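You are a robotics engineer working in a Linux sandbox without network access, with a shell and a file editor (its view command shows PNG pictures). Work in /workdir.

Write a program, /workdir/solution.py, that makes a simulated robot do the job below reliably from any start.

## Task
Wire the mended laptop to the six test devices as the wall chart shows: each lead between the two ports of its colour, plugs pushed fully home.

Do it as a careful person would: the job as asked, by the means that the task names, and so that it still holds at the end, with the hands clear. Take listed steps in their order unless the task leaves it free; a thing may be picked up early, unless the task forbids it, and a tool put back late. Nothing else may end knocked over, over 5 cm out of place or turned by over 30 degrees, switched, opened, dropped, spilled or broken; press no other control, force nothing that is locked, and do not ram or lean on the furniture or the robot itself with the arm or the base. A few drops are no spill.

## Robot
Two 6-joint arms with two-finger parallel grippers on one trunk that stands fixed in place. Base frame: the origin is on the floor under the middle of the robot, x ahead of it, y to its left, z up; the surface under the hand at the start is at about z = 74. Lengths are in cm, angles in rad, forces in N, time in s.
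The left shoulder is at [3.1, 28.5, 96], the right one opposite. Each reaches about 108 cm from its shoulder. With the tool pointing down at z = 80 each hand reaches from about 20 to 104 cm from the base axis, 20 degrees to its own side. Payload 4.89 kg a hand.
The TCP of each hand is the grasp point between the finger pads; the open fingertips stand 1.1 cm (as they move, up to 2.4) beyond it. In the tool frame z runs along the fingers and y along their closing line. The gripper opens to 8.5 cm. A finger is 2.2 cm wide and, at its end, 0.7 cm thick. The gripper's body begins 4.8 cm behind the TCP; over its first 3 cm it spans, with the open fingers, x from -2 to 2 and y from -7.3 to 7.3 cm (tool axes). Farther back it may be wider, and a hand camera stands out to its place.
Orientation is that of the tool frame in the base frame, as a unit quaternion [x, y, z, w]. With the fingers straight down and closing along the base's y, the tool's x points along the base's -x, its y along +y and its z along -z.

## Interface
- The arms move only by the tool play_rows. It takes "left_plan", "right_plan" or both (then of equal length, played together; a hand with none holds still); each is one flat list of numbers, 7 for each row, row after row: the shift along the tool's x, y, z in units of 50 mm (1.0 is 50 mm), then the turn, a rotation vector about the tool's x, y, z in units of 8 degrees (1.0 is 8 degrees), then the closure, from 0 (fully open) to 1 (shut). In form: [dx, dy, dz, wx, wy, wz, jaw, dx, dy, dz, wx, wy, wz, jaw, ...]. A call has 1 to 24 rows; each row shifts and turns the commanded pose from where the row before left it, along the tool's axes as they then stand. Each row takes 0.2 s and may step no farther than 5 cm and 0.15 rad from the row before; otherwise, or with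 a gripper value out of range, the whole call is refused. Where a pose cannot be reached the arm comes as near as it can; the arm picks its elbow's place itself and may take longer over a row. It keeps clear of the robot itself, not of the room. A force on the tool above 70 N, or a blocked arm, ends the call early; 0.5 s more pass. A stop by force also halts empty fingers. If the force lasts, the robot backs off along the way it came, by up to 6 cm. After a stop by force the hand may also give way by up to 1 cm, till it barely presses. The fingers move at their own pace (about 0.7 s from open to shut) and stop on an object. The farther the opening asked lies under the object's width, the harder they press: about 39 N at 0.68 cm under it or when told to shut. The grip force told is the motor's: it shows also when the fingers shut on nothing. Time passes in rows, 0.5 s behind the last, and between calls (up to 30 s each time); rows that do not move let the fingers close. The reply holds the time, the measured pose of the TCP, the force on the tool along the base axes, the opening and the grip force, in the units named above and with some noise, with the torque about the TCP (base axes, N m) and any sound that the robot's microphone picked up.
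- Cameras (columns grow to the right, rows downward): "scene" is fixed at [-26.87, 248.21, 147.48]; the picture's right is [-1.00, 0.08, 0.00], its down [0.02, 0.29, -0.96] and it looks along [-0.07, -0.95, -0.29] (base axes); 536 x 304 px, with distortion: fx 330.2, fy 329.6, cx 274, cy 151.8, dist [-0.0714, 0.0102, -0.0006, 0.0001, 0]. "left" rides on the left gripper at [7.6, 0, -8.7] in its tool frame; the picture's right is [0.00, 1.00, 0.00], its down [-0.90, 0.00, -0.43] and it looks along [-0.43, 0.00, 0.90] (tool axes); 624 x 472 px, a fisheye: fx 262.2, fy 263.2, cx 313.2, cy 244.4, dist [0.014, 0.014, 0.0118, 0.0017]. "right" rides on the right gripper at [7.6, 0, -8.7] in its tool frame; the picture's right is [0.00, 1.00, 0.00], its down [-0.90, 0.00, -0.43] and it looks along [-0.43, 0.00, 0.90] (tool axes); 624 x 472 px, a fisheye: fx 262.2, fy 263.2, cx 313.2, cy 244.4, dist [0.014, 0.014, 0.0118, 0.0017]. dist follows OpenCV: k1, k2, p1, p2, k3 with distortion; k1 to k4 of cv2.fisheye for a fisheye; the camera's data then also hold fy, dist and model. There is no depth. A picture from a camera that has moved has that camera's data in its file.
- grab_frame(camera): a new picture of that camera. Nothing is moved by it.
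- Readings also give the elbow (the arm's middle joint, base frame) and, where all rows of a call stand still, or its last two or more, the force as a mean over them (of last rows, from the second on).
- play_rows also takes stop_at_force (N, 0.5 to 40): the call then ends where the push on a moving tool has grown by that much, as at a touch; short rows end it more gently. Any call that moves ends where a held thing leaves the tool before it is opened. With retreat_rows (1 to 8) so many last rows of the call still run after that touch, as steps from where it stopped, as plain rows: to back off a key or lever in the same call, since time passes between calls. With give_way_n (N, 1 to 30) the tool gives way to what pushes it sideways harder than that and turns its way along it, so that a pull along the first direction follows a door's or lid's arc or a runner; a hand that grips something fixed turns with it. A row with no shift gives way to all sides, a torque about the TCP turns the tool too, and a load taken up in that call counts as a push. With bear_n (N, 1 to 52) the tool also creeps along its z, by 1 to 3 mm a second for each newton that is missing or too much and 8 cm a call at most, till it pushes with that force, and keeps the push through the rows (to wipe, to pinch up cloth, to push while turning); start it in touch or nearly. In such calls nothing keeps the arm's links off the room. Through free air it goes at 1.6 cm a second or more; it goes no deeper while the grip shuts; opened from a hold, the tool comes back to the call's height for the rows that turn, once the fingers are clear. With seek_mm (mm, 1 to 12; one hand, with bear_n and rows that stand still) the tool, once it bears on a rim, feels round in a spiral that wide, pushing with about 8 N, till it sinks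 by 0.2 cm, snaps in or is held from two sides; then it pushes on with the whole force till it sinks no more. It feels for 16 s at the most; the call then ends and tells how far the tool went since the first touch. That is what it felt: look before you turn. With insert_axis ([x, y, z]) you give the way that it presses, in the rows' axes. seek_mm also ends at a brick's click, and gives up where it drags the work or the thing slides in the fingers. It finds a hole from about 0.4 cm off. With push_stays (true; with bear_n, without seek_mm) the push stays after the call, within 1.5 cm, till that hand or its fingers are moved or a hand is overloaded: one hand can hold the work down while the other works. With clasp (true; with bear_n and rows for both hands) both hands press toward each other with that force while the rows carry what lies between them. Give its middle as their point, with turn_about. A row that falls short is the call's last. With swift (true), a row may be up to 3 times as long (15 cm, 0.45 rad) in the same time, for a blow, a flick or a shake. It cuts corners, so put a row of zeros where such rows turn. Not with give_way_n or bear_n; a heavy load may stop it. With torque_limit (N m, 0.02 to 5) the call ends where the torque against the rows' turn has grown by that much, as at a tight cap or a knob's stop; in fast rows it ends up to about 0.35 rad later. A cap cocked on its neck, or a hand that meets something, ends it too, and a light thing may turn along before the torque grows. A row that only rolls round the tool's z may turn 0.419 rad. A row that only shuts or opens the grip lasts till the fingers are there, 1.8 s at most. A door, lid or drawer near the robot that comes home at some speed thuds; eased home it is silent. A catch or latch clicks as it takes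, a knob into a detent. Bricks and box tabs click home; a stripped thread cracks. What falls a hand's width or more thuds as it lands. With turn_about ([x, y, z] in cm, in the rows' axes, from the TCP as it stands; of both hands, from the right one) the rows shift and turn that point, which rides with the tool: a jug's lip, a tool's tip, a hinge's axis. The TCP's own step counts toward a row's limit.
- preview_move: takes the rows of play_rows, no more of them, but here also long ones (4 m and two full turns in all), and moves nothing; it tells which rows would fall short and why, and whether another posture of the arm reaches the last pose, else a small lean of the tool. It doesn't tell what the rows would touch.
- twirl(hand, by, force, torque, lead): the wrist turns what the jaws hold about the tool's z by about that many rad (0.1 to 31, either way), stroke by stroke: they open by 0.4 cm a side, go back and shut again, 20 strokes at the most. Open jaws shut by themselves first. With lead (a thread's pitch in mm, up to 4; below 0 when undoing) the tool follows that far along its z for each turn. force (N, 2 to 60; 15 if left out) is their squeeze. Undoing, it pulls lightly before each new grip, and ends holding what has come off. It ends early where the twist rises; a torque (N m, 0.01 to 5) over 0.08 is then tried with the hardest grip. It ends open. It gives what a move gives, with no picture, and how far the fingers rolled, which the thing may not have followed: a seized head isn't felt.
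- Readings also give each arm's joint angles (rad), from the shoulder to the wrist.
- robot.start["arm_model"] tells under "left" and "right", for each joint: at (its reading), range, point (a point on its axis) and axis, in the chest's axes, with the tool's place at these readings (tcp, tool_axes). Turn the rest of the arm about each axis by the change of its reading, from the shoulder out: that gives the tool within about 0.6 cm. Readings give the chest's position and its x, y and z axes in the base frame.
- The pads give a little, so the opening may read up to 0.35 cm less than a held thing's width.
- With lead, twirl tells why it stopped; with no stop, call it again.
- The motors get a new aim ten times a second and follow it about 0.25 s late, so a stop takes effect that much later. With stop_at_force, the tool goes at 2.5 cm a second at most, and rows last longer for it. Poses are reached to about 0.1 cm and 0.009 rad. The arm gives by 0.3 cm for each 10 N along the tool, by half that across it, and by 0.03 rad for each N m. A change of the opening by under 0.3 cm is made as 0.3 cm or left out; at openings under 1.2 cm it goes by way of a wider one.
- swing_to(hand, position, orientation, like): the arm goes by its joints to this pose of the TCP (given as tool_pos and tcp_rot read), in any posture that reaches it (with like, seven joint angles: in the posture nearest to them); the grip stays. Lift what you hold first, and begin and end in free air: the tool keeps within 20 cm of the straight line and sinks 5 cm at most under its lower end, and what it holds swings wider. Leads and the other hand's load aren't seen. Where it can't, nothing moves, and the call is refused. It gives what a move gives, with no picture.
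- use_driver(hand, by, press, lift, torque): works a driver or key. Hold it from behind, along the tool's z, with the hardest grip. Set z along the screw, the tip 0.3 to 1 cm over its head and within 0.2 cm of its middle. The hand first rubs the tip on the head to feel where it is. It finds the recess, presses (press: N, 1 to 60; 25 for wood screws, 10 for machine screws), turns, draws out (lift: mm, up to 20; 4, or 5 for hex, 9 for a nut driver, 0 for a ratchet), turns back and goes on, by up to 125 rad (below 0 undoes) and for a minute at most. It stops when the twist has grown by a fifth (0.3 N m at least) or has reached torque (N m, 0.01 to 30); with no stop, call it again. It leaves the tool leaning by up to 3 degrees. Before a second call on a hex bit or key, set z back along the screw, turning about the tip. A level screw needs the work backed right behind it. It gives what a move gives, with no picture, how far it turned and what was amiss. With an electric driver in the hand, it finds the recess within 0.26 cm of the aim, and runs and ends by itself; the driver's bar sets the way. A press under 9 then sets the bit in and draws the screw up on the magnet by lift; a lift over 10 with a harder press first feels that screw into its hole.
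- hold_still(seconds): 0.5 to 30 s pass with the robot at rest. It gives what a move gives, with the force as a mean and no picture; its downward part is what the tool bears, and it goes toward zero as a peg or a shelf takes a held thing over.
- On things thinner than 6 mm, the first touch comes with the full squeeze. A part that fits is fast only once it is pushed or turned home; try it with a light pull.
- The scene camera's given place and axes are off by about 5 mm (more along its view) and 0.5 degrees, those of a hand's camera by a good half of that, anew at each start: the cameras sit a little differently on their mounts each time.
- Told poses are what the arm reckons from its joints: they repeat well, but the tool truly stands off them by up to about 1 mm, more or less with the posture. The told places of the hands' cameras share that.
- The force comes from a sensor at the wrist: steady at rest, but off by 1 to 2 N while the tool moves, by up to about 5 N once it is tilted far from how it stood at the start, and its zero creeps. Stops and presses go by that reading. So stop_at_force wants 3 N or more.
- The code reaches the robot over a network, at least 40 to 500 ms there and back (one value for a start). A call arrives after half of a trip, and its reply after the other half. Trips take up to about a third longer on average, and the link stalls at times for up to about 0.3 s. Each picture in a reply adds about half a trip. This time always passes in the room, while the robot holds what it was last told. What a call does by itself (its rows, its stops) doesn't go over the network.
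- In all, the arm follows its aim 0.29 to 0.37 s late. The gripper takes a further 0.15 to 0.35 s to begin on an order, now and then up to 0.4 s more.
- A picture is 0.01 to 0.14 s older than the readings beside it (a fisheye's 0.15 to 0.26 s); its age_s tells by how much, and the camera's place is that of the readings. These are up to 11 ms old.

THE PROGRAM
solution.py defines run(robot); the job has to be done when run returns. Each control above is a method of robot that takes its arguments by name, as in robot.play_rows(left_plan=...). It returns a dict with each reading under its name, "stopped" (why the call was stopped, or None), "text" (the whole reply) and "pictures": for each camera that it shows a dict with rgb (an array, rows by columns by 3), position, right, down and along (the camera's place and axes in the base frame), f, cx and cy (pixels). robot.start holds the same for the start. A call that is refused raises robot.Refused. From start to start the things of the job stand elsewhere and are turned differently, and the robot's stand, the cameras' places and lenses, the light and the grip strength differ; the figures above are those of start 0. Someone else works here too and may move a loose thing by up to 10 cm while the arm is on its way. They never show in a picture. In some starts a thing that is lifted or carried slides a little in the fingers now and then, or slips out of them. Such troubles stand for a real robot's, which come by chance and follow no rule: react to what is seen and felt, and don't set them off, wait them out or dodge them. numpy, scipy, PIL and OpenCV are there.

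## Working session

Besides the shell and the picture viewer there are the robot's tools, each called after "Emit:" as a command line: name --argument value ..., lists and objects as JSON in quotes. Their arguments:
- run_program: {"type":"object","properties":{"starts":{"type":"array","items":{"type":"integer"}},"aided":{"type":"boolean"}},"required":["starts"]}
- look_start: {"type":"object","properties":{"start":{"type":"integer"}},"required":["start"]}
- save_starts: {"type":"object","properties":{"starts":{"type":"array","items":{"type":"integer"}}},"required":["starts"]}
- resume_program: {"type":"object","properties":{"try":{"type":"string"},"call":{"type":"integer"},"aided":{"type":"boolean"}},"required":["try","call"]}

Start 0 reads:
t: 0.0
left_tool_pos: [59.85, 16.49, 102.6]
left_tcp_rot: [0.0, 1.0, 0.0, 0.0]
left_ft_force: [0.0, 0.0, 0.0]
left_torque: [0.0, 0.0, 0.0]
left_finger_gap: 8.53
left_finger_force: 0.1
left_joint angles: [0.215, 0.244, 0.0, 1.597, 1.841, 1.571, 0.215]
left_elbow: [15.86, 39.13, 137.21]
right_tool_pos: [51.64, -21.84, 106.34]
right_tcp_rot: [0.0, 1.0, 0.0, 0.0]
right_ft_force: [0.0, 0.0, 0.0]
right_torque: [0.0, 0.0, 0.0]
right_finger_gap: 8.53
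right_finger_force: 0.0
right_joint angles: [0.143, -0.009, 0.0, 1.784, 1.777, 1.571, 0.145]
right_elbow: [5.49, -41.39, 138.5]
chest position: [0.02, 0.01, 96.0]
chest axes: [[1.0, 0.0, 0.0], [0.0, 1.0, 0.0], [0.0, 0.0, 1.0]]
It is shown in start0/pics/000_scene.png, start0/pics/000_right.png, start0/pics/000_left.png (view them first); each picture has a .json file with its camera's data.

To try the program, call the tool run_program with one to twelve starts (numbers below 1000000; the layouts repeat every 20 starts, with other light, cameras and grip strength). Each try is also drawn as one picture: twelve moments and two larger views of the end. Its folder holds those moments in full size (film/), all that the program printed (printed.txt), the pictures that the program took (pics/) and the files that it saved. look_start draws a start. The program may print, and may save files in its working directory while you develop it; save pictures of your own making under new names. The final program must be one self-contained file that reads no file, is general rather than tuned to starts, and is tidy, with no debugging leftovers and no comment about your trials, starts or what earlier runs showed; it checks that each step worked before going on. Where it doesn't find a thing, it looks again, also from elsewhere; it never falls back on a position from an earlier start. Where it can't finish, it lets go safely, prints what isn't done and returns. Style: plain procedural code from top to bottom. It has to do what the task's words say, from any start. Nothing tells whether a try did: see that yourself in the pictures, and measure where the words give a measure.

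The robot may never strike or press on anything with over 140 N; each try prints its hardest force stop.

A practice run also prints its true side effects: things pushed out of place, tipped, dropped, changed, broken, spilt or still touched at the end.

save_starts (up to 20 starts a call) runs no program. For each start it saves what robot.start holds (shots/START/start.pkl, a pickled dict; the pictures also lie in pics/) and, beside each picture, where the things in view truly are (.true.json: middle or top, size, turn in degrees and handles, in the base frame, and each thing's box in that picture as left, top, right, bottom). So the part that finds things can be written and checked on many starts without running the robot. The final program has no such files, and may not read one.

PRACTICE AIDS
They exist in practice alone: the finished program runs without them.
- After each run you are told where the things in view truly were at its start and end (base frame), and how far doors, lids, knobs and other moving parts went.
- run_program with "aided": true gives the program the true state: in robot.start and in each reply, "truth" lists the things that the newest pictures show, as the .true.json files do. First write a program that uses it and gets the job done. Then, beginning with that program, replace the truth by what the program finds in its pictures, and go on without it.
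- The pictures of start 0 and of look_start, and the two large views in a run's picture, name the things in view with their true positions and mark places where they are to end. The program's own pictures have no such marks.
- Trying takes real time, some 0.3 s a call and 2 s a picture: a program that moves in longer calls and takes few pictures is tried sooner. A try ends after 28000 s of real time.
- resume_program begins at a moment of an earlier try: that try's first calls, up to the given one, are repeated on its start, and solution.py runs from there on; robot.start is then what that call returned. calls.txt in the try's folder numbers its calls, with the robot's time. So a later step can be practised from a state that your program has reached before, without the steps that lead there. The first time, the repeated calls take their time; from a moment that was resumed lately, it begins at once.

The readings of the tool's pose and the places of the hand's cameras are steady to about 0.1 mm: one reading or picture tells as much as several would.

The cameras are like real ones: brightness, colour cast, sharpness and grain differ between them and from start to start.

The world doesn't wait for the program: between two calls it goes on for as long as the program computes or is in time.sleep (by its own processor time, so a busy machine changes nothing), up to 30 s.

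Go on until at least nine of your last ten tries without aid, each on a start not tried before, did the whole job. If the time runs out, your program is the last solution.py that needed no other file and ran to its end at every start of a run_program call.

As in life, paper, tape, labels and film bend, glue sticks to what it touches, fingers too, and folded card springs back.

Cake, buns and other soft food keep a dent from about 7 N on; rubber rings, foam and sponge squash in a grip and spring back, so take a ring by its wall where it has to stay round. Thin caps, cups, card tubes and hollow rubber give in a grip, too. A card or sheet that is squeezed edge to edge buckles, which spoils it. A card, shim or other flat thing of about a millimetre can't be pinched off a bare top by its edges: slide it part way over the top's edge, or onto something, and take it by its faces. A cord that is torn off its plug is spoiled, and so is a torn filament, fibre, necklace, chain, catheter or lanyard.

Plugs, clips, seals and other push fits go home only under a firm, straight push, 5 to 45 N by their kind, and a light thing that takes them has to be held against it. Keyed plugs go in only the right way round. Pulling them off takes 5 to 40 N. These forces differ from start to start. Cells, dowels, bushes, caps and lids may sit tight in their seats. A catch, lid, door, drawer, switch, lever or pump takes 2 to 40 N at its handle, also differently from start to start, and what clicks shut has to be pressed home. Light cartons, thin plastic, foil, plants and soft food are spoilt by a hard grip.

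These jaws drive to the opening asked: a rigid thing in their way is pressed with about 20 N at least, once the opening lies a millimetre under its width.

```bash
cd /workdir; ls -laR . | head -50; cat start0/pics/*.json; nproc; free -g; python3 -c "import cv2, scipy, numpy; print(cv2.__version__, scipy.__version__, numpy.__version__)"
```

```text
.:
total 16
drwxr-xr-x  4 agent agent 4096 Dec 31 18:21 .
drwxr-xr-x 22 root  root  4096 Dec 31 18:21 ..
drwxr-xr-x  2 agent agent 4096 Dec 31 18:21 pics
drwxr-xr-x  3 agent agent 4096 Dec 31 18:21 start0

./pics:
total 8
drwxr-xr-x 2 agent agent 4096 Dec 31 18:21 .
drwxr-xr-x 4 agent agent 4096 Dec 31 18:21 ..

./start0:
total 12
drwxr-xr-x 3 agent agent 4096 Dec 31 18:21 .
drwxr-xr-x 4 agent agent 4096 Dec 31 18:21 ..
drwxr-xr-x 2 agent agent 4096 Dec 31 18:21 pics

./start0/pics:
total 912
drwxr-xr-x 2 agent agent   4096 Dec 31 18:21 .
drwxr-xr-x 3 agent agent   4096 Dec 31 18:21 ..
-rw-r--r-- 1 agent agent    268 Jan  1  1970 000_left.json
-rw-r--r-- 1 agent agent 349594 Jan  1  1970 000_left.png
-rw-r--r-- 1 agent agent    264 Jan  1  1970 000_right.json
-rw-r--r-- 1 agent agent 354286 Jan  1  1970 000_right.png
-rw-r--r-- 1 agent agent    276 Jan  1  1970 000_scene.json
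-rw-r--r-- 1 agent agent 201779 Jan  1  1970 000_scene.png
{"position": [52.21, 16.52, 111.23], "right": [0.0005, 1.0, -0.0004], "down": [0.9026, -0.0003, 0.4305], "along": [0.4305, -0.0006, -0.9026], "f": 262.2, "cx": 313.2, "cy": 244.4, "fy": 263.2, "dist": [0.014, 0.014, 0.0118, 0.0017], "model": "fisheye", "age_s": 0.197}{"position": [43.92, -21.82, 115.0], "right": [0.0006, 1.0, 0.0001], "down": [0.9024, -0.0006, 0.4308], "along": [0.4308, -0.0, -0.9024], "f": 262.2, "cx": 313.2, "cy": 244.4, "fy": 263.2, "dist": [0.014, 0.014, 0.0118, 0.0017], "model": "fisheye", "age_s": 0.164}{"position": [-26.87, 248.21, 147.48], "right": [-0.9971, 0.0767, 0.0], "down": [0.0222, 0.2893, -0.957], "along": [-0.0734, -0.9542, -0.2902], "f": 330.2, "cx": 274.0, "cy": 151.8, "fy": 329.6, "dist": [-0.0714, 0.0102, -0.0006, 0.0001, 0], "model": "radial", "age_s": 0.093}2
               total        used        free      shared  buff/cache   available
Mem:               3           0           3           0           0           3
Swap:              0           0           0
4.12.0 1.16.1 2.3.5
```

View /workdir/start0/pics/000_scene.png

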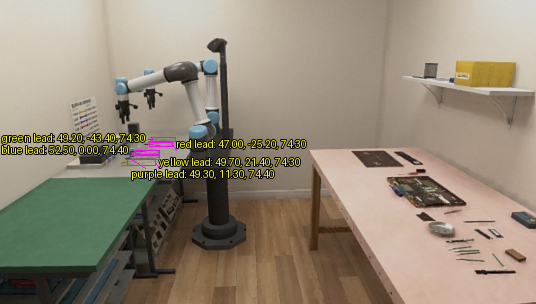

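View /workdir/start0/pics/000_left.png

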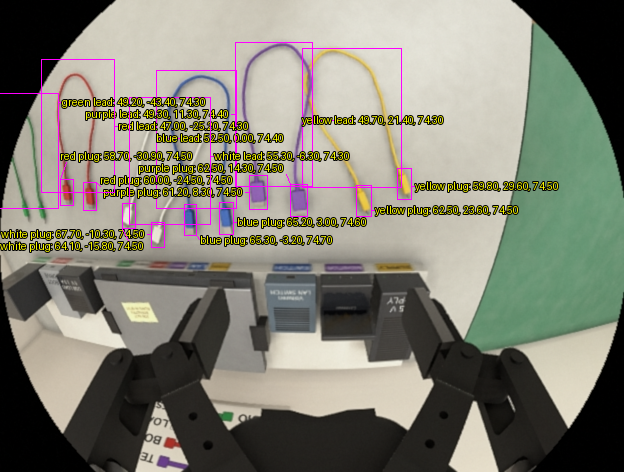

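View /workdir/start0/pics/000_right.png

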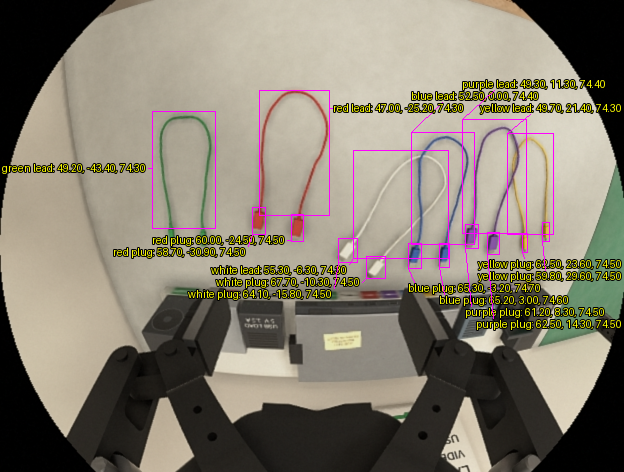

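Emit:
save_starts --starts '[0,1,2,3,4,5,6,7,8,9,10,11,12,13,14,15,16,17,18,19]'

```text
shots/0: start.pkl, pics/000_scene.true.json, pics/000_right.true.json, pics/000_left.true.json
shots/1: start.pkl, pics/000_scene.true.json, pics/000_right.true.json, pics/000_left.true.json
shots/2: start.pkl, pics/000_scene.true.json, pics/000_right.true.json, pics/000_left.true.json
shots/3: start.pkl, pics/000_scene.true.json, pics/000_right.true.json, pics/000_left.true.json
shots/4: start.pkl, pics/000_scene.true.json, pics/000_right.true.json, pics/000_left.true.json
shots/5: start.pkl, pics/000_scene.true.json, pics/000_right.true.json, pics/000_left.true.json
shots/6: start.pkl, pics/000_scene.true.json, pics/000_right.true.json, pics/000_left.true.json
shots/7: start.pkl, pics/000_scene.true.json, pics/000_right.true.json, pics/000_left.true.json
shots/8: start.pkl, pics/000_scene.true.json, pics/000_right.true.json, pics/000_left.true.json
shots/9: start.pkl, pics/000_scene.true.json, pics/000_right.true.json, pics/000_left.true.json
shots/10: start.pkl, pics/000_scene.true.json, pics/000_right.true.json, pics/000_left.true.json
shots/11: start.pkl, pics/000_scene.true.json, pics/000_right.true.json, pics/000_left.true.json
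shots/12: start.pkl, pics/000_scene.true.json, pics/000_right.true.json, pics/000_left.true.json
shots/13: start.pkl, pics/000_scene.true.json, pics/000_right.true.json, pics/000_left.true.json
shots/14: start.pkl, pics/000_scene.true.json, pics/000_right.true.json, pics/000_left.true.json
shots/15: start.pkl, pics/000_scene.true.json, pics/000_right.true.json, pics/000_left.true.json
shots/16: start.pkl, pics/000_scene.true.json, pics/000_right.true.json, pics/000_left.true.json
shots/17: start.pkl, pics/000_scene.true.json, pics/000_right.true.json, pics/000_left.true.json
shots/18: start.pkl, pics/000_scene.true.json, pics/000_right.true.json, pics/000_left.true.json
shots/19: start.pkl, pics/000_scene.true.json, pics/000_right.true.json, pics/000_left.true.json
```

```bash
cd /workdir; ls shots/0/pics; cat shots/0/pics/000_left.true.json; echo; cat shots/0/pics/000_scene.true.json; echo; python3 -c "
import pickle
d=pickle.load(open('shots/0/start.pkl','rb'))
for k,v in d.items():
    if k=='pictures':
        for c,p in v.items(): print(c,{a:(b if a!='rgb' else b.shape) for a,b in p.items()})
    else: print(k,repr(v))
"
```

```text
000_left.json
000_left.png
000_left.true.json
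000_right.json
000_right.png
000_right.true.json
000_scene.json
000_scene.png
000_scene.true.json
{"time_s": 0.0, "things": [{"name": "yellow lead", "centre": [49.7, 21.4, 74.3], "corners": [[42.1, 21.5, 74.2], [44.3, 15.7, 74.2], [60.5, 22.7, 74.5], [57.8, 28.7, 74.5]], "top_z": 74.6, "box": [302, 48, 401, 187]}, {"name": "yellow plug", "centre": [62.5, 23.6, 74.5], "size": [1.1, 1.1, 4.8], "yaw": -65.0, "tilt": 90, "foot_top_z": [74.0, 75.1], "box": [356, 185, 371, 216]}, {"name": "yellow plug", "centre": [59.8, 29.6, 74.5], "size": [1.1, 1.1, 4.8], "yaw": -65.0, "tilt": 90, "foot_top_z": [74.0, 75.1], "box": [397, 168, 411, 199]}, {"name": "blue lead", "centre": [52.5, 0.0, 74.4], "corners": [[45.4, 3.6, 74.2], [45.0, -2.8, 74.5], [63.0, -3.1, 74.7], [62.9, 2.9, 74.6]], "top_z": 74.8, "box": [156, 70, 236, 208]}, {"name": "blue plug", "centre": [65.3, -3.2, 74.7], "size": [1.5, 1.3, 5.0], "yaw": -94.0, "tilt": 90, "foot_top_z": [74.0, 75.3], "box": [184, 204, 196, 235]}, {"name": "blue plug", "centre": [65.2, 3.0, 74.6], "size": [1.5, 1.3, 5.0], "yaw": -87.0, "tilt": 90, "foot_top_z": [74.0, 75.3], "box": [219, 202, 233, 234]}, {"name": "purple lead", "centre": [49.3, 11.3, 74.4], "corners": [[41.9, 8.7, 74.2], [59.0, 8.2, 74.5], [60.4, 14.0, 74.6], [41.5, 14.0, 74.4]], "top_z": 74.6, "box": [235, 42, 312, 186]}, {"name": "purple plug", "centre": [61.2, 8.3, 74.5], "size": [2.1, 1.1, 4.8], "yaw": -87.0, "tilt": 90, "foot_top_z": [74.0, 75.1], "box": [249, 175, 267, 209]}, {"name": "purple plug", "centre": [62.5, 14.3, 74.5], "size": [2.1, 1.1, 4.8], "yaw": -83.0, "tilt": 90, "foot_top_z": [74.0, 75.1], "box": [290, 184, 307, 216]}, {"name": "red lead", "centre": [47.0, -25.2, 74.3], "corners": [[38.9, -26.4, 74.2], [56.6, -30.5, 74.5], [57.9, -24.0, 74.5], [40.2, -21.2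, 74.2]], "top_z": 74.5, "box": [41, 59, 114, 192]}, {"name": "red plug", "centre": [60.0, -24.5, 74.5], "size": [1.7, 1.0, 4.8], "yaw": -101.0, "tilt": 90, "foot_top_z": [74.0, 75.0], "box": [83, 182, 96, 210]}, {"name": "red plug", "centre": [58.7, -30.9, 74.5], "size": [1.7, 1.0, 4.8], "yaw": -101.0, "tilt": 90, "foot_top_z": [74.0, 75.0], "box": [60, 179, 73, 205]}, {"name": "white lead", "centre": [55.3, -6.3, 74.3], "corners": [[47.4, -4.4, 74.2], [62.2, -14.7, 74.5], [65.8, -9.2, 74.5], [51.3, 0.6, 74.2]], "top_z": 74.5, "box": [129, 97, 210, 224]}, {"name": "white plug", "centre": [67.7, -10.3, 74.5], "size": [1.7, 1.0, 4.8], "yaw": -120.0, "tilt": 90, "foot_top_z": [74.0, 75.0], "box": [151, 222, 164, 247]}, {"name": "white plug", "centre": [64.1, -15.8, 74.5], "size": [1.7, 1.0, 4.8], "yaw": -121.0, "tilt": 90, "foot_top_z": [74.0, 75.0], "box": [122, 203, 135, 228]}, {"name": "green lead", "centre": [49.2, -43.4, 74.3], "corners": [[41.4, -46.0, 74.2], [59.2, -47.8, 74.5], [60.0, -41.3, 74.5], [42.2, -39.3, 74.2]], "top_z": 74.5, "box": [-4, 93, 58, 208]}]}
{"time_s": 0.0, "things": [{"name": "yellow lead", "centre": [49.7, 21.4, 74.3], "corners": [[42.1, 21.5, 74.2], [44.3, 15.7, 74.2], [60.5, 22.7, 74.5], [57.8, 28.7, 74.5]], "top_z": 74.6, "box": [127, 159, 155, 165]}, {"name": "yellow plug", "centre": [62.5, 23.6, 74.5], "size": [1.1, 1.1, 4.8], "yaw": -65.0, "tilt": 90, "foot_top_z": [74.0, 75.1]}, {"name": "yellow plug", "centre": [59.8, 29.6, 74.5], "size": [1.1, 1.1, 4.8], "yaw": -65.0, "tilt": 90, "foot_top_z": [74.0, 75.1]}, {"name": "blue lead", "centre": [52.5, 0.0, 74.4], "corners": [[45.4, 3.6, 74.2], [45.0, -2.8, 74.5], [63.0, -3.1, 74.7], [62.9, 2.9, 74.6]], "top_z": 74.8, "box": [135, 150, 159, 154]}, {"name": "blue plug", "centre": [65.3, -3.2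, 74.7], "size": [1.5, 1.3, 5.0], "yaw": -94.0, "tilt": 90, "foot_top_z": [74.0, 75.3]}, {"name": "blue plug", "centre": [65.2, 3.0, 74.6], "size": [1.5, 1.3, 5.0], "yaw": -87.0, "tilt": 90, "foot_top_z": [74.0, 75.3]}, {"name": "purple lead", "centre": [49.3, 11.3, 74.4], "corners": [[41.9, 8.7, 74.2], [59.0, 8.2, 74.5], [60.4, 14.0, 74.6], [41.5, 14.0, 74.4]], "top_z": 74.6, "box": [131, 155, 159, 159]}, {"name": "purple plug", "centre": [61.2, 8.3, 74.5], "size": [2.1, 1.1, 4.8], "yaw": -87.0, "tilt": 90, "foot_top_z": [74.0, 75.1]}, {"name": "purple plug", "centre": [62.5, 14.3, 74.5], "size": [2.1, 1.1, 4.8], "yaw": -83.0, "tilt": 90, "foot_top_z": [74.0, 75.1]}, {"name": "red lead", "centre": [47.0, -25.2, 74.3], "corners": [[38.9, -26.4, 74.2], [56.6, -30.5, 74.5], [57.9, -24.0, 74.5], [40.2, -21.2, 74.2]], "top_z": 74.5, "box": [149, 142, 172, 146]}, {"name": "red plug", "centre": [60.0, -24.5, 74.5], "size": [1.7, 1.0, 4.8], "yaw": -101.0, "tilt": 90, "foot_top_z": [74.0, 75.0]}, {"name": "red plug", "centre": [58.7, -30.9, 74.5], "size": [1.7, 1.0, 4.8], "yaw": -101.0, "tilt": 90, "foot_top_z": [74.0, 75.0]}, {"name": "white lead", "centre": [55.3, -6.3, 74.3], "corners": [[47.4, -4.4, 74.2], [62.2, -14.7, 74.5], [65.8, -9.2, 74.5], [51.3, 0.6, 74.2]], "top_z": 74.5}, {"name": "white plug", "centre": [67.7, -10.3, 74.5], "size": [1.7, 1.0, 4.8], "yaw": -120.0, "tilt": 90, "foot_top_z": [74.0, 75.0]}, {"name": "white plug", "centre": [64.1, -15.8, 74.5], "size": [1.7, 1.0, 4.8], "yaw": -121.0, "tilt": 90, "foot_top_z": [74.0, 75.0]}, {"name": "green lead", "centre": [49.2, -43.4, 74.3], "corners": [[41.4, -46.0, 74.2], [59.2, -47.8, 74.5], [60.0, -41.3, 74.5], [42.2, -39.3, 74.2]], "top_z": 74.5, "box": [152, 137, 175, 141]}]}
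stopped None
text 't: 0.0\nleft_tool_pos: [59.85, 16.49, 102.6]\nleft_tcp_rot: [0.0, 1.0, 0.0, 0.0]\nleft_ft_force: [0.0, 0.0, 0.0]\nleft_torque: [0.0, 0.0, 0.0]\nleft_finger_gap: 8.53\nleft_finger_force: 0.1\nleft_joint angles: [0.215, 0.244, 0.0, 1.597, 1.841, 1.571, 0.215]\nleft_elbow: [15.86, 39.13, 137.21]\nright_tool_pos: [51.64, -21.84, 106.34]\nright_tcp_rot: [0.0, 1.0, 0.0, 0.0]\nright_ft_force: [0.0, 0.0, 0.0]\nright_torque: [0.0, 0.0, 0.0]\nright_finger_gap: 8.53\nright_finger_force: 0.0\nright_joint angles: [0.143, -0.009, 0.0, 1.784, 1.777, 1.571, 0.145]\nright_elbow: [5.49, -41.39, 138.5]\nchest position: [0.02, 0.01, 96.0]\nchest axes: [[1.0, 0.0, 0.0], [0.0, 1.0, 0.0], [0.0, 0.0, 1.0]]'
t 0.0
left_tool_pos [59.85, 16.49, 102.6]
left_tcp_rot [0.0, 1.0, 0.0, 0.0]
left_ft_force [0.0, 0.0, 0.0]
left_torque [0.0, 0.0, 0.0]
left_finger_gap 8.53
left_finger_force 0.1
left_joint angles [0.215, 0.244, 0.0, 1.597, 1.841, 1.571, 0.215]
left_elbow [15.86, 39.13, 137.21]
right_tool_pos [51.64, -21.84, 106.34]
right_tcp_rot [0.0, 1.0, 0.0, 0.0]
right_ft_force [0.0, 0.0, 0.0]
right_torque [0.0, 0.0, 0.0]
right_finger_gap 8.53
right_finger_force 0.0
right_joint angles [0.143, -0.009, 0.0, 1.784, 1.777, 1.571, 0.145]
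right_elbow [5.49, -41.39, 138.5]
chest position [0.02, 0.01, 96.0]
chest axes [[1.0, 0.0, 0.0], [0.0, 1.0, 0.0], [0.0, 0.0, 1.0]]
scene {'position': array([-26.87, 248.21, 147.48]), 'right': array([-0.9971,  0.0767,  0.    ]), 'down': array([ 0.0222,  0.2893, -0.957 ]), 'along': array([-0.0734, -0.9542, -0.2902]), 'f': 330.2, 'cx': 274.0, 'cy': 151.8, 'fy': 329.6, 'dist': array([-0.0714,  0.0102, -0.0006,  0.0001,  0.    ]), 'model': 'radial', 'age_s': 0.093, 'rgb': (304, 536, 3)}
right {'position': array([ 43.92, -21.82, 115.  ]), 'right': array([6.e-04, 1.e+00, 1.e-04]), 'down': array([ 9.024e-01, -6.000e-04,  4.308e-01]), 'along': array([ 0.4308, -0.    , -0.9024]), 'f': 262.2, 'cx': 313.2, 'cy': 244.4, 'fy': 263.2, 'dist': array([0.014 , 0.014 , 0.0118, 0.0017]), 'model': 'fisheye', 'age_s': 0.164, 'rgb': (472, 624, 3)}
left {'position': array([ 52.21,  16.52, 111.23]), 'right': array([ 5.e-04,  1.e+00, -4.e-04]), 'down': array([ 9.026e-01, -3.000e-04,  4.305e-01]), 'along': array([ 4.305e-01, -6.000e-04, -9.026e-01]), 'f': 262.2, 'cx': 313.2, 'cy': 244.4, 'fy': 263.2, 'dist': array([0.014 , 0.014 , 0.0118, 0.0017]), 'model': 'fisheye', 'age_s': 0.197, 'rgb': (472, 624, 3)}
arm_model {'left': {'at': [0.21537, 0.24417, 0.0, 1.59663, 1.84097, 1.57027, 0.2152], 'range': [[-2.96706, 2.96706], [-1.65806, 1.95477], [0.0, 0.0], [0.03491, 2.86234], [-1.15192, 4.76475], [-2.96706, 2.96706], [-3.05433, 3.05433]], 'point': [[6.0, 42.0, 0.0], [3.05, 28.52, 0.0], [3.05, 28.52, 0.0], [15.89, 39.12, 41.24], [52.79, 31.05, 30.79], [50.08, 18.64, 30.79], [59.85, 16.5, 20.79]], 'axis': [[0.0, 0.0, -1.0], [0.2137, 0.9769, 0.0], [0.0, 0.0, 0.0], [0.2137, 0.9769, 0.0], [-0.2137, -0.9769, 0.0], [0.9769, -0.2137, 0.0003], [-0.0002, 0.0005, 1.0]], 'slides': [False, False, False, False, False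, False, False], 'tcp': [59.85, 16.49, 6.59], 'tool_axes': [[-1.0, 0.0001, -0.0002], [0.0001, 1.0, -0.0005], [0.0002, -0.0005, -1.0]]}, 'right': {'at': [0.14382, -0.00855, 0.0, 1.78408, 1.77605, 1.57045, 0.14434], 'range': [[-2.96706, 2.96706], [-1.65806, 1.95477], [0.0, 0.0], [0.03491, 2.86234], [-1.15192, 4.76475], [-2.96706, 2.96706], [-3.05433, 3.05433]], 'point': [[6.0, -42.0, 0.0], [4.02, -28.34, 0.0], [4.02, -28.34, 0.0], [5.54, -41.36, 42.5], [43.53, -35.86, 34.53], [41.71, -23.29, 34.53], [51.61, -21.85, 24.54]], 'axis': [[0.0, 0.0, 1.0], [-0.1433, 0.9897, 0.0], [0.0, 0.0, 0.0], [-0.1433, 0.9897, 0.0], [0.1433, -0.9897, 0.0], [-0.9897, -0.1433, -0.0005], [0.0005, 0.0003, -1.0]], 'slides': [False, False, False, False, False, False, False], 'tcp': [51.62, -21.85, 10.33], 'tool_axes': [[-1.0, 0.0006, -0.0005], [0.0006, 1.0, 0.0003], [0.0005, 0.0003, -1.0]]}}
```

View /workdir/shots/0/pics/000_left.png

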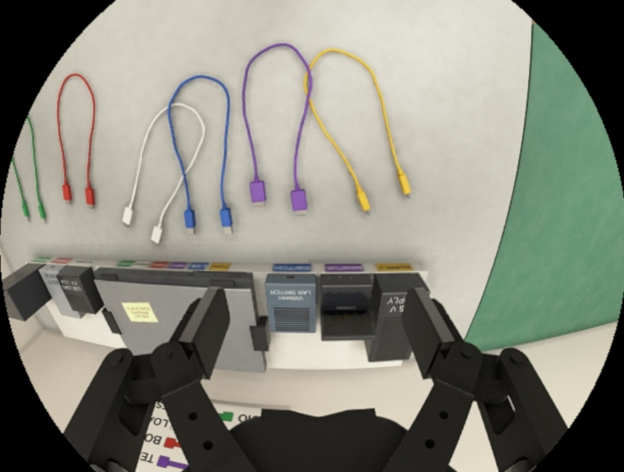

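```bash
cd /workdir; mkdir -p v; python3 -c "
import cv2, numpy as np
for g in range(5):
    rows=[]
    for s in range(g*4,g*4+4):
        a=cv2.imread(f'shots/{s}/pics/000_right.png');b=cv2.imread(f'shots/{s}/pics/000_left.png');c=cv2.imread(f'shots/{s}/pics/000_scene.png')
        cc=np.zeros((472,536,3),np.uint8); cc[:c.shape[0],:c.shape[1]]=c[:472,:536]
        cv2.putText(cc,str(s),(10,400),0,2,(255,255,255),2)
        rows.append(np.hstack([a,b,cc]))
    cv2.imwrite(f'v/m{g}.png',np.vstack(rows))
"
python3 -c "
import json,pickle
for s in range(20):
    d=pickle.load(open(f'shots/{s}/start.pkl','rb'))
    print(s,d['left_tool_pos'],d['right_tool_pos'],d['left_tcp_rot'],d['chest position'],d['chest axes'][0], d['pictures']['left']['f'],d['pictures']['left']['rgb'].shape)
    T={}
    for c in ['left','right','scene']:
        for t in json.load(open(f'shots/{s}/pics/000_{c}.true.json'))['things']:
            T[(t['name'],tuple(t['centre']))]=t
    for k,t in sorted(T.items()):
        if 'lead' not in t['name']: print('   ',t['name'],t['centre'],t.get('size'),t.get('yaw'),t.get('tilt'))
" > v/truth.txt; head -80 v/truth.txt; grep -v "^ " v/truth.txt
```

```text
0 [59.85, 16.49, 102.6] [51.64, -21.84, 106.34] [0.0, 1.0, 0.0, 0.0] [0.02, 0.01, 96.0] [1.0, 0.0, 0.0] 262.2 (472, 624, 3)
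    blue plug [65.2, 3.0, 74.6] [1.5, 1.3, 5.0] -87.0 90
    blue plug [65.3, -3.2, 74.7] [1.5, 1.3, 5.0] -94.0 90
    purple plug [61.2, 8.3, 74.5] [2.1, 1.1, 4.8] -87.0 90
    purple plug [62.5, 14.3, 74.5] [2.1, 1.1, 4.8] -83.0 90
    red plug [58.7, -30.9, 74.5] [1.7, 1.0, 4.8] -101.0 90
    red plug [60.0, -24.5, 74.5] [1.7, 1.0, 4.8] -101.0 90
    white plug [64.1, -15.8, 74.5] [1.7, 1.0, 4.8] -121.0 90
    white plug [67.7, -10.3, 74.5] [1.7, 1.0, 4.8] -120.0 90
    yellow plug [59.8, 29.6, 74.5] [1.1, 1.1, 4.8] -65.0 90
    yellow plug [62.5, 23.6, 74.5] [1.1, 1.1, 4.8] -65.0 90
1 [53.11, 17.92, 110.19] [53.29, -17.48, 111.7] [0.0, 1.0, 0.0, 0.0] [-0.01, 0.0, 96.01] [1.0, 0.0, 0.0] 262.2 (472, 624, 3)
    blue plug [66.9, 4.2, 74.6] [1.5, 1.3, 5.0] -78.0 90
    blue plug [68.3, -2.3, 74.6] [1.5, 1.3, 5.0] -78.0 90
    purple plug [61.8, 12.4, 74.5] [2.1, 1.1, 4.8] -101.0 90
    purple plug [63.1, 18.8, 74.5] [2.1, 1.1, 4.8] -101.0 90
    red plug [56.4, -10.6, 74.5] [1.7, 1.0, 4.8] -86.0 90
    red plug [56.8, -17.2, 74.5] [1.7, 1.0, 4.8] -86.0 90
    white plug [65.3, -18.5, 74.5] [1.7, 1.0, 4.8] -92.0 90
    white plug [65.5, -11.9, 74.5] [1.7, 1.0, 4.8] -92.0 90
    yellow plug [54.1, 16.8, 74.5] [1.1, 1.1, 4.8] -99.0 90
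    yellow plug [54.9, 23.3, 74.5] [1.1, 1.1, 4.8] -98.0 90
2 [61.57, 11.9, 103.2] [65.97, -39.05, 103.22] [0.0, 1.0, 0.0, 0.0] [-0.0, -0.02, 96.01] [1.0, 0.0, 0.0] 262.2 (472, 624, 3)
    blue plug [72.5, -5.7, 74.6] [1.5, 1.3, 5.0] -100.0 90
    blue plug [73.7, 0.8, 74.6] [1.5, 1.3, 5.0] -100.0 90
    purple plug [64.7, 1.2, 74.5] [2.1, 1.1, 4.8] -100.0 90
    purple plug [65.8, 7.7, 74.5] [2.1, 1.1, 4.8] -99.0 90
    red plug [72.8, -40.6, 74.5] [1.7, 1.0, 4.8] -93.0 90
    red plug [73.2, -34.0, 74.5] [1.7, 1.0, 4.8] -93.0 90
    white plug [69.5, -14.9, 74.5] [1.7, 1.0, 4.8] -77.0 90
    white plug [71.0, -21.3, 74.5] [1.7, 1.0, 4.8] -77.0 90
    yellow plug [70.6, 16.9, 74.5] [1.1, 1.1, 4.8] -102.0 90
    yellow plug [72.0, 23.3, 74.5] [1.1, 1.1, 4.8] -102.0 90
3 [50.47, 24.49, 111.49] [69.31, -39.54, 104.4] [0.0, 1.0, 0.0, 0.0] [0.01, -0.01, 95.99] [1.0, 0.0, 0.0] 262.2 (472, 624, 3)
    blue plug [63.8, -1.0, 74.6] [1.5, 1.3, 5.0] -95.0 90
    blue plug [64.4, 5.5, 74.6] [1.5, 1.3, 5.0] -94.0 90
    purple plug [58.7, 9.8, 74.5] [2.1, 1.1, 4.8] -94.0 90
    purple plug [60.1, 16.0, 74.5] [2.1, 1.1, 4.8] -91.0 90
    red plug [67.6, -27.8, 74.5] [1.7, 1.0, 4.8] -93.0 90
    red plug [67.9, -21.2, 74.5] [1.7, 1.0, 4.8] -93.0 90
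    white plug [65.4, -4.7, 74.5] [1.7, 1.0, 4.8] -85.0 90
    white plug [66.0, -11.3, 74.5] [1.7, 1.0, 4.8] -85.0 90
    yellow plug [64.1, 26.1, 74.5] [1.1, 1.1, 4.8] -91.0 90
    yellow plug [64.2, 32.7, 74.5] [1.1, 1.1, 4.8] -91.0 90
4 [61.01, 20.85, 103.91] [58.91, -39.58, 103.17] [-0.001, 1.0, 0.0, -0.001] [0.01, 0.02, 95.98] [1.0, 0.0, 0.0] 262.2 (472, 624, 3)
    blue plug [67.3, -7.0, 74.6] [1.5, 1.3, 5.0] -94.0 90
    blue plug [67.8, -0.4, 74.6] [1.5, 1.3, 5.0] -94.0 90
    purple plug [60.9, 5.4, 74.5] [2.1, 1.1, 4.8] -77.0 90
    purple plug [61.2, 11.3, 74.5] [2.1, 1.1, 4.8] -79.0 90
    red plug [63.5, -24.9, 74.5] [1.7, 1.0, 4.8] -71.0 90
    red plug [65.7, -31.2, 74.5] [1.7, 1.0, 4.8] -71.0 90
    white plug [62.1, -11.9, 74.5] [1.7, 1.0, 4.8] -80.0 90
    white plug [63.3, -18.4, 74.5] [1.7, 1.0, 4.8] -80.0 90
    yellow plug [54.3, 12.2, 74.5] [1.1, 1.1, 4.8] -113.0 90
    yellow plug [56.9, 18.2, 74.5] [1.1, 1.1, 4.8] -113.0 90
5 [53.21, 17.66, 111.75] [62.39, -41.9, 103.16] [0.0, 1.0, 0.0, 0.0] [0.0, 0.0, 95.99] [1.0, 0.0, 0.0] 262.2 (472, 624, 3)
    blue plug [77.1, 3.3, 74.6] [1.5, 1.3, 5.0] -81.0 90
    blue plug [78.1, -3.3, 74.6] [1.5, 1.3, 5.0] -81.0 90
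    purple plug [68.7, 3.4, 74.5] [2.1, 1.1, 4.8] -124.0 90
    purple plug [72.4, 8.9, 74.5] [2.1, 1.1, 4.8] -125.0 90
    red plug [72.7, -28.3, 74.5] [1.7, 1.0, 4.8] -66.0 90
    red plug [75.4, -34.3, 74.5] [1.7, 1.0, 4.8] -66.0 90
    white plug [69.3, -20.9, 74.5] [1.7, 1.0, 4.8] -113.0 90
    white plug [71.9, -14.8, 74.5] [1.7, 1.0, 4.8] -113.0 90
    yellow plug [66.3, 20.5, 74.6] [1.1, 1.1, 4.8] -62.0 89
    yellow plug [69.7, 15.0, 74.6] [1.1, 1.1, 4.8] -62.0 89
6 [62.05, 34.0, 108.39] [61.54, -15.99, 110.07] [0.0, 1.0, 0.0, 0.0] [0.01, -0.01, 96.0] [1.0, 0.0, 0.0] 262.2 (472, 624, 3)
    blue plug [73.4, 7.6, 74.6] [1.5, 1.3, 5.0] -95.0 90
    blue plug [74.0, 14.1, 74.6] [1.5, 1.3, 5.0] -95.0 90
    purple plug [69.1, 18.3, 74.5] [2.1, 1.1, 4.8] -92.0 90
    purple plug [69.4, 24.9, 74.5] [2.1, 1.1, 4.8] -92.0 90
    red plug [73.0, -13.6, 74.5] [1.7, 1.0, 4.8] -85.0 90
    red plug [73.5, -20.1, 74.5] [1.7, 1.0, 4.8] -85.0 90
    white plug [66.4, -1.9, 74.5] [1.7, 1.0, 4.8] -78.0 90
    white plug [67.8, -8.3, 74.5] [1.7, 1.0, 4.8] -78.0 90
    yellow plug [72.8, 33.2, 74.5] [1.1, 1.1, 4.8] -93.0 90
    yellow plug [73.1, 39.8, 74.5] [1.1, 1.1, 4.8] -93.0 90
7 [51.33, 22.49, 110.92] [61.84, -24.84, 111.58] [0.002, 1.0, 0.001, 0.0] [0.0, -0.01, 96.0] [1.0, 0.0, 0.0] 262.2 (472, 624, 3)
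    blue plug [60.0, -2.2, 74.6] [1.5, 1.3, 5.0] -81.0 90
    blue plug [60.1, 3.9, 74.6] [1.5, 1.3, 5.0] -77.0 90
0 [59.85, 16.49, 102.6] [51.64, -21.84, 106.34] [0.0, 1.0, 0.0, 0.0] [0.02, 0.01, 96.0] [1.0, 0.0, 0.0] 262.2 (472, 624, 3)
1 [53.11, 17.92, 110.19] [53.29, -17.48, 111.7] [0.0, 1.0, 0.0, 0.0] [-0.01, 0.0, 96.01] [1.0, 0.0, 0.0] 262.2 (472, 624, 3)
2 [61.57, 11.9, 103.2] [65.97, -39.05, 103.22] [0.0, 1.0, 0.0, 0.0] [-0.0, -0.02, 96.01] [1.0, 0.0, 0.0] 262.2 (472, 624, 3)
3 [50.47, 24.49, 111.49] [69.31, -39.54, 104.4] [0.0, 1.0, 0.0, 0.0] [0.01, -0.01, 95.99] [1.0, 0.0, 0.0] 262.2 (472, 624, 3)
4 [61.01, 20.85, 103.91] [58.91, -39.58, 103.17] [-0.001, 1.0, 0.0, -0.001] [0.01, 0.02, 95.98] [1.0, 0.0, 0.0] 262.2 (472, 624, 3)
5 [53.21, 17.66, 111.75] [62.39, -41.9, 103.16] [0.0, 1.0, 0.0, 0.0] [0.0, 0.0, 95.99] [1.0, 0.0, 0.0] 262.2 (472, 624, 3)
6 [62.05, 34.0, 108.39] [61.54, -15.99, 110.07] [0.0, 1.0, 0.0, 0.0] [0.01, -0.01, 96.0] [1.0, 0.0, 0.0] 262.2 (472, 624, 3)
7 [51.33, 22.49, 110.92] [61.84, -24.84, 111.58] [0.002, 1.0, 0.001, 0.0] [0.0, -0.01, 96.0] [1.0, 0.0, 0.0] 262.2 (472, 624, 3)
8 [64.45, 31.42, 109.73] [53.58, -16.5, 102.09] [0.0, 1.0, 0.0, 0.0] [0.0, -0.01, 96.01] [1.0, 0.0, 0.0] 262.2 (472, 624, 3)
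9 [59.81, 32.82, 103.57] [64.82, -17.04, 103.25] [-0.001, 1.0, 0.001, 0.001] [0.01, 0.0, 96.02] [1.0, 0.0004, 0.0] 262.2 (472, 624, 3)
10 [60.43, 27.95, 107.4] [52.94, -18.51, 110.9] [0.0, 1.0, 0.0, 0.0] [0.01, -0.01, 96.0] [1.0, 0.0, 0.0] 262.2 (472, 624, 3)
11 [56.71, 20.13, 107.3] [62.05, -18.22, 104.66] [-0.001, 1.0, 0.0, -0.001] [0.02, 0.0, 96.01] [1.0, 0.0, 0.0] 262.2 (472, 624, 3)
12 [61.26, 26.64, 110.56] [54.44, -13.45, 104.07] [0.0, 1.0, 0.0, 0.0] [-0.01, -0.0, 96.01] [1.0, 0.0, 0.0] 262.2 (472, 624, 3)
13 [63.04, 30.44, 103.3] [52.18, -20.51, 103.82] [0.0, 1.0, 0.0, 0.0] [-0.01, -0.01, 96.01] [1.0, 0.0, 0.0] 262.2 (472, 624, 3)
14 [64.86, 31.31, 111.71] [66.47, -19.98, 102.98] [0.0, 1.0, 0.0, 0.001] [0.01, 0.01, 96.0] [1.0, 0.0, 0.0] 262.2 (472, 624, 3)
15 [52.37, 20.11, 102.12] [54.98, -26.84, 101.77] [0.0, 1.0, 0.0, 0.0] [0.01, 0.01, 96.01] [1.0, 0.0, 0.0] 262.2 (472, 624, 3)
16 [65.62, 31.4, 103.01] [55.35, -28.03, 109.82] [0.0, 1.0, 0.0, 0.001] [0.01, 0.01, 96.01] [1.0, 0.0, 0.0] 262.2 (472, 624, 3)
17 [64.36, 40.58, 107.2] [62.73, -19.26, 107.11] [0.0, 1.0, 0.0, 0.0] [0.0, 0.0, 96.0] [1.0, 0.0, 0.0] 262.2 (472, 624, 3)
18 [63.52, 26.47, 103.36] [67.21, -21.26, 101.84] [0.0, 1.0, 0.0, 0.0] [0.0, -0.01, 96.02] [1.0, 0.0, 0.0] 262.2 (472, 624, 3)
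19 [57.34, 23.26, 102.83] [62.36, -27.2, 107.55] [0.0, 1.0, 0.0, 0.0] [-0.01, -0.0, 96.0] [1.0, 0.0, 0.0] 262.2 (472, 624, 3)
```

View /workdir/v/m0.png

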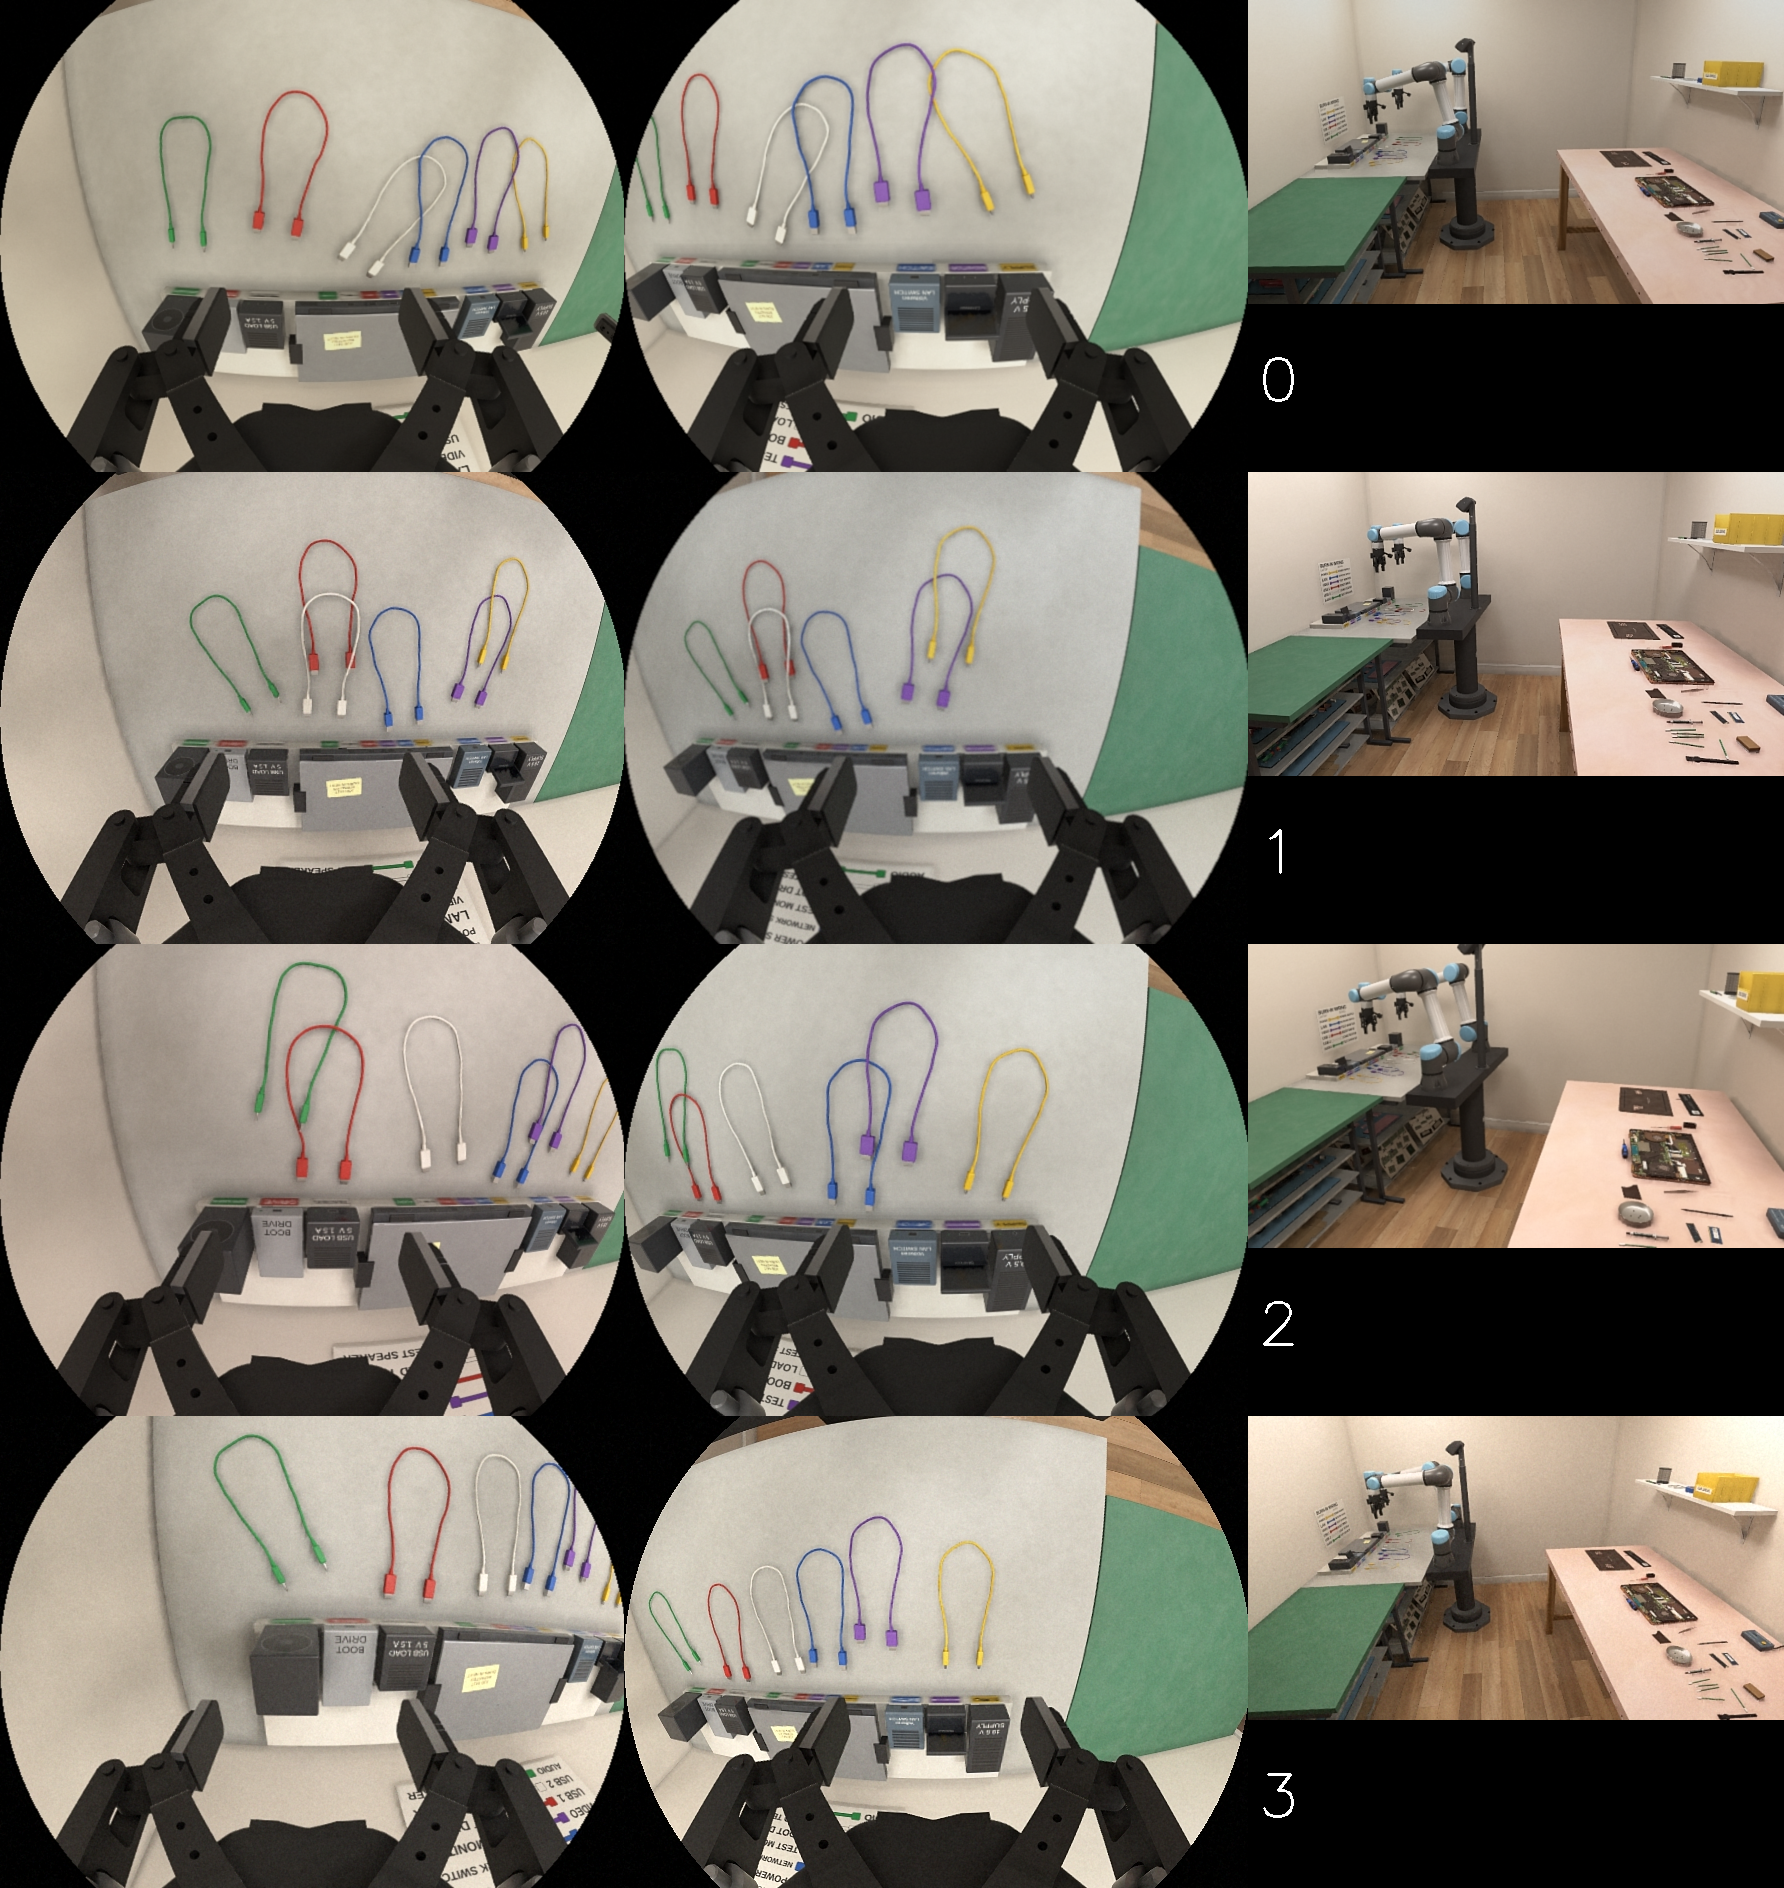

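```bash
cd /workdir; python3 -c "
import cv2, numpy as np
for g in range(2):
    rows=[]
    for s in range(4+g*8,4+g*8+8,2):
        r=[]
        for q in (s,s+1):
            a=cv2.imread(f'shots/{q}/pics/000_right.png')[:400];b=cv2.imread(f'shots/{q}/pics/000_left.png')[:400]
            cv2.putText(a,str(q),(10,40),0,1,(255,255,255),2)
            r+= [a,b]
        rows.append(np.hstack(r))
    im=np.vstack(rows)
    cv2.imwrite(f'v/m{g}.png',cv2.resize(im,None,fx=0.8,fy=0.8,interpolation=cv2.INTER_AREA))
"

```

```text
(no output)
```

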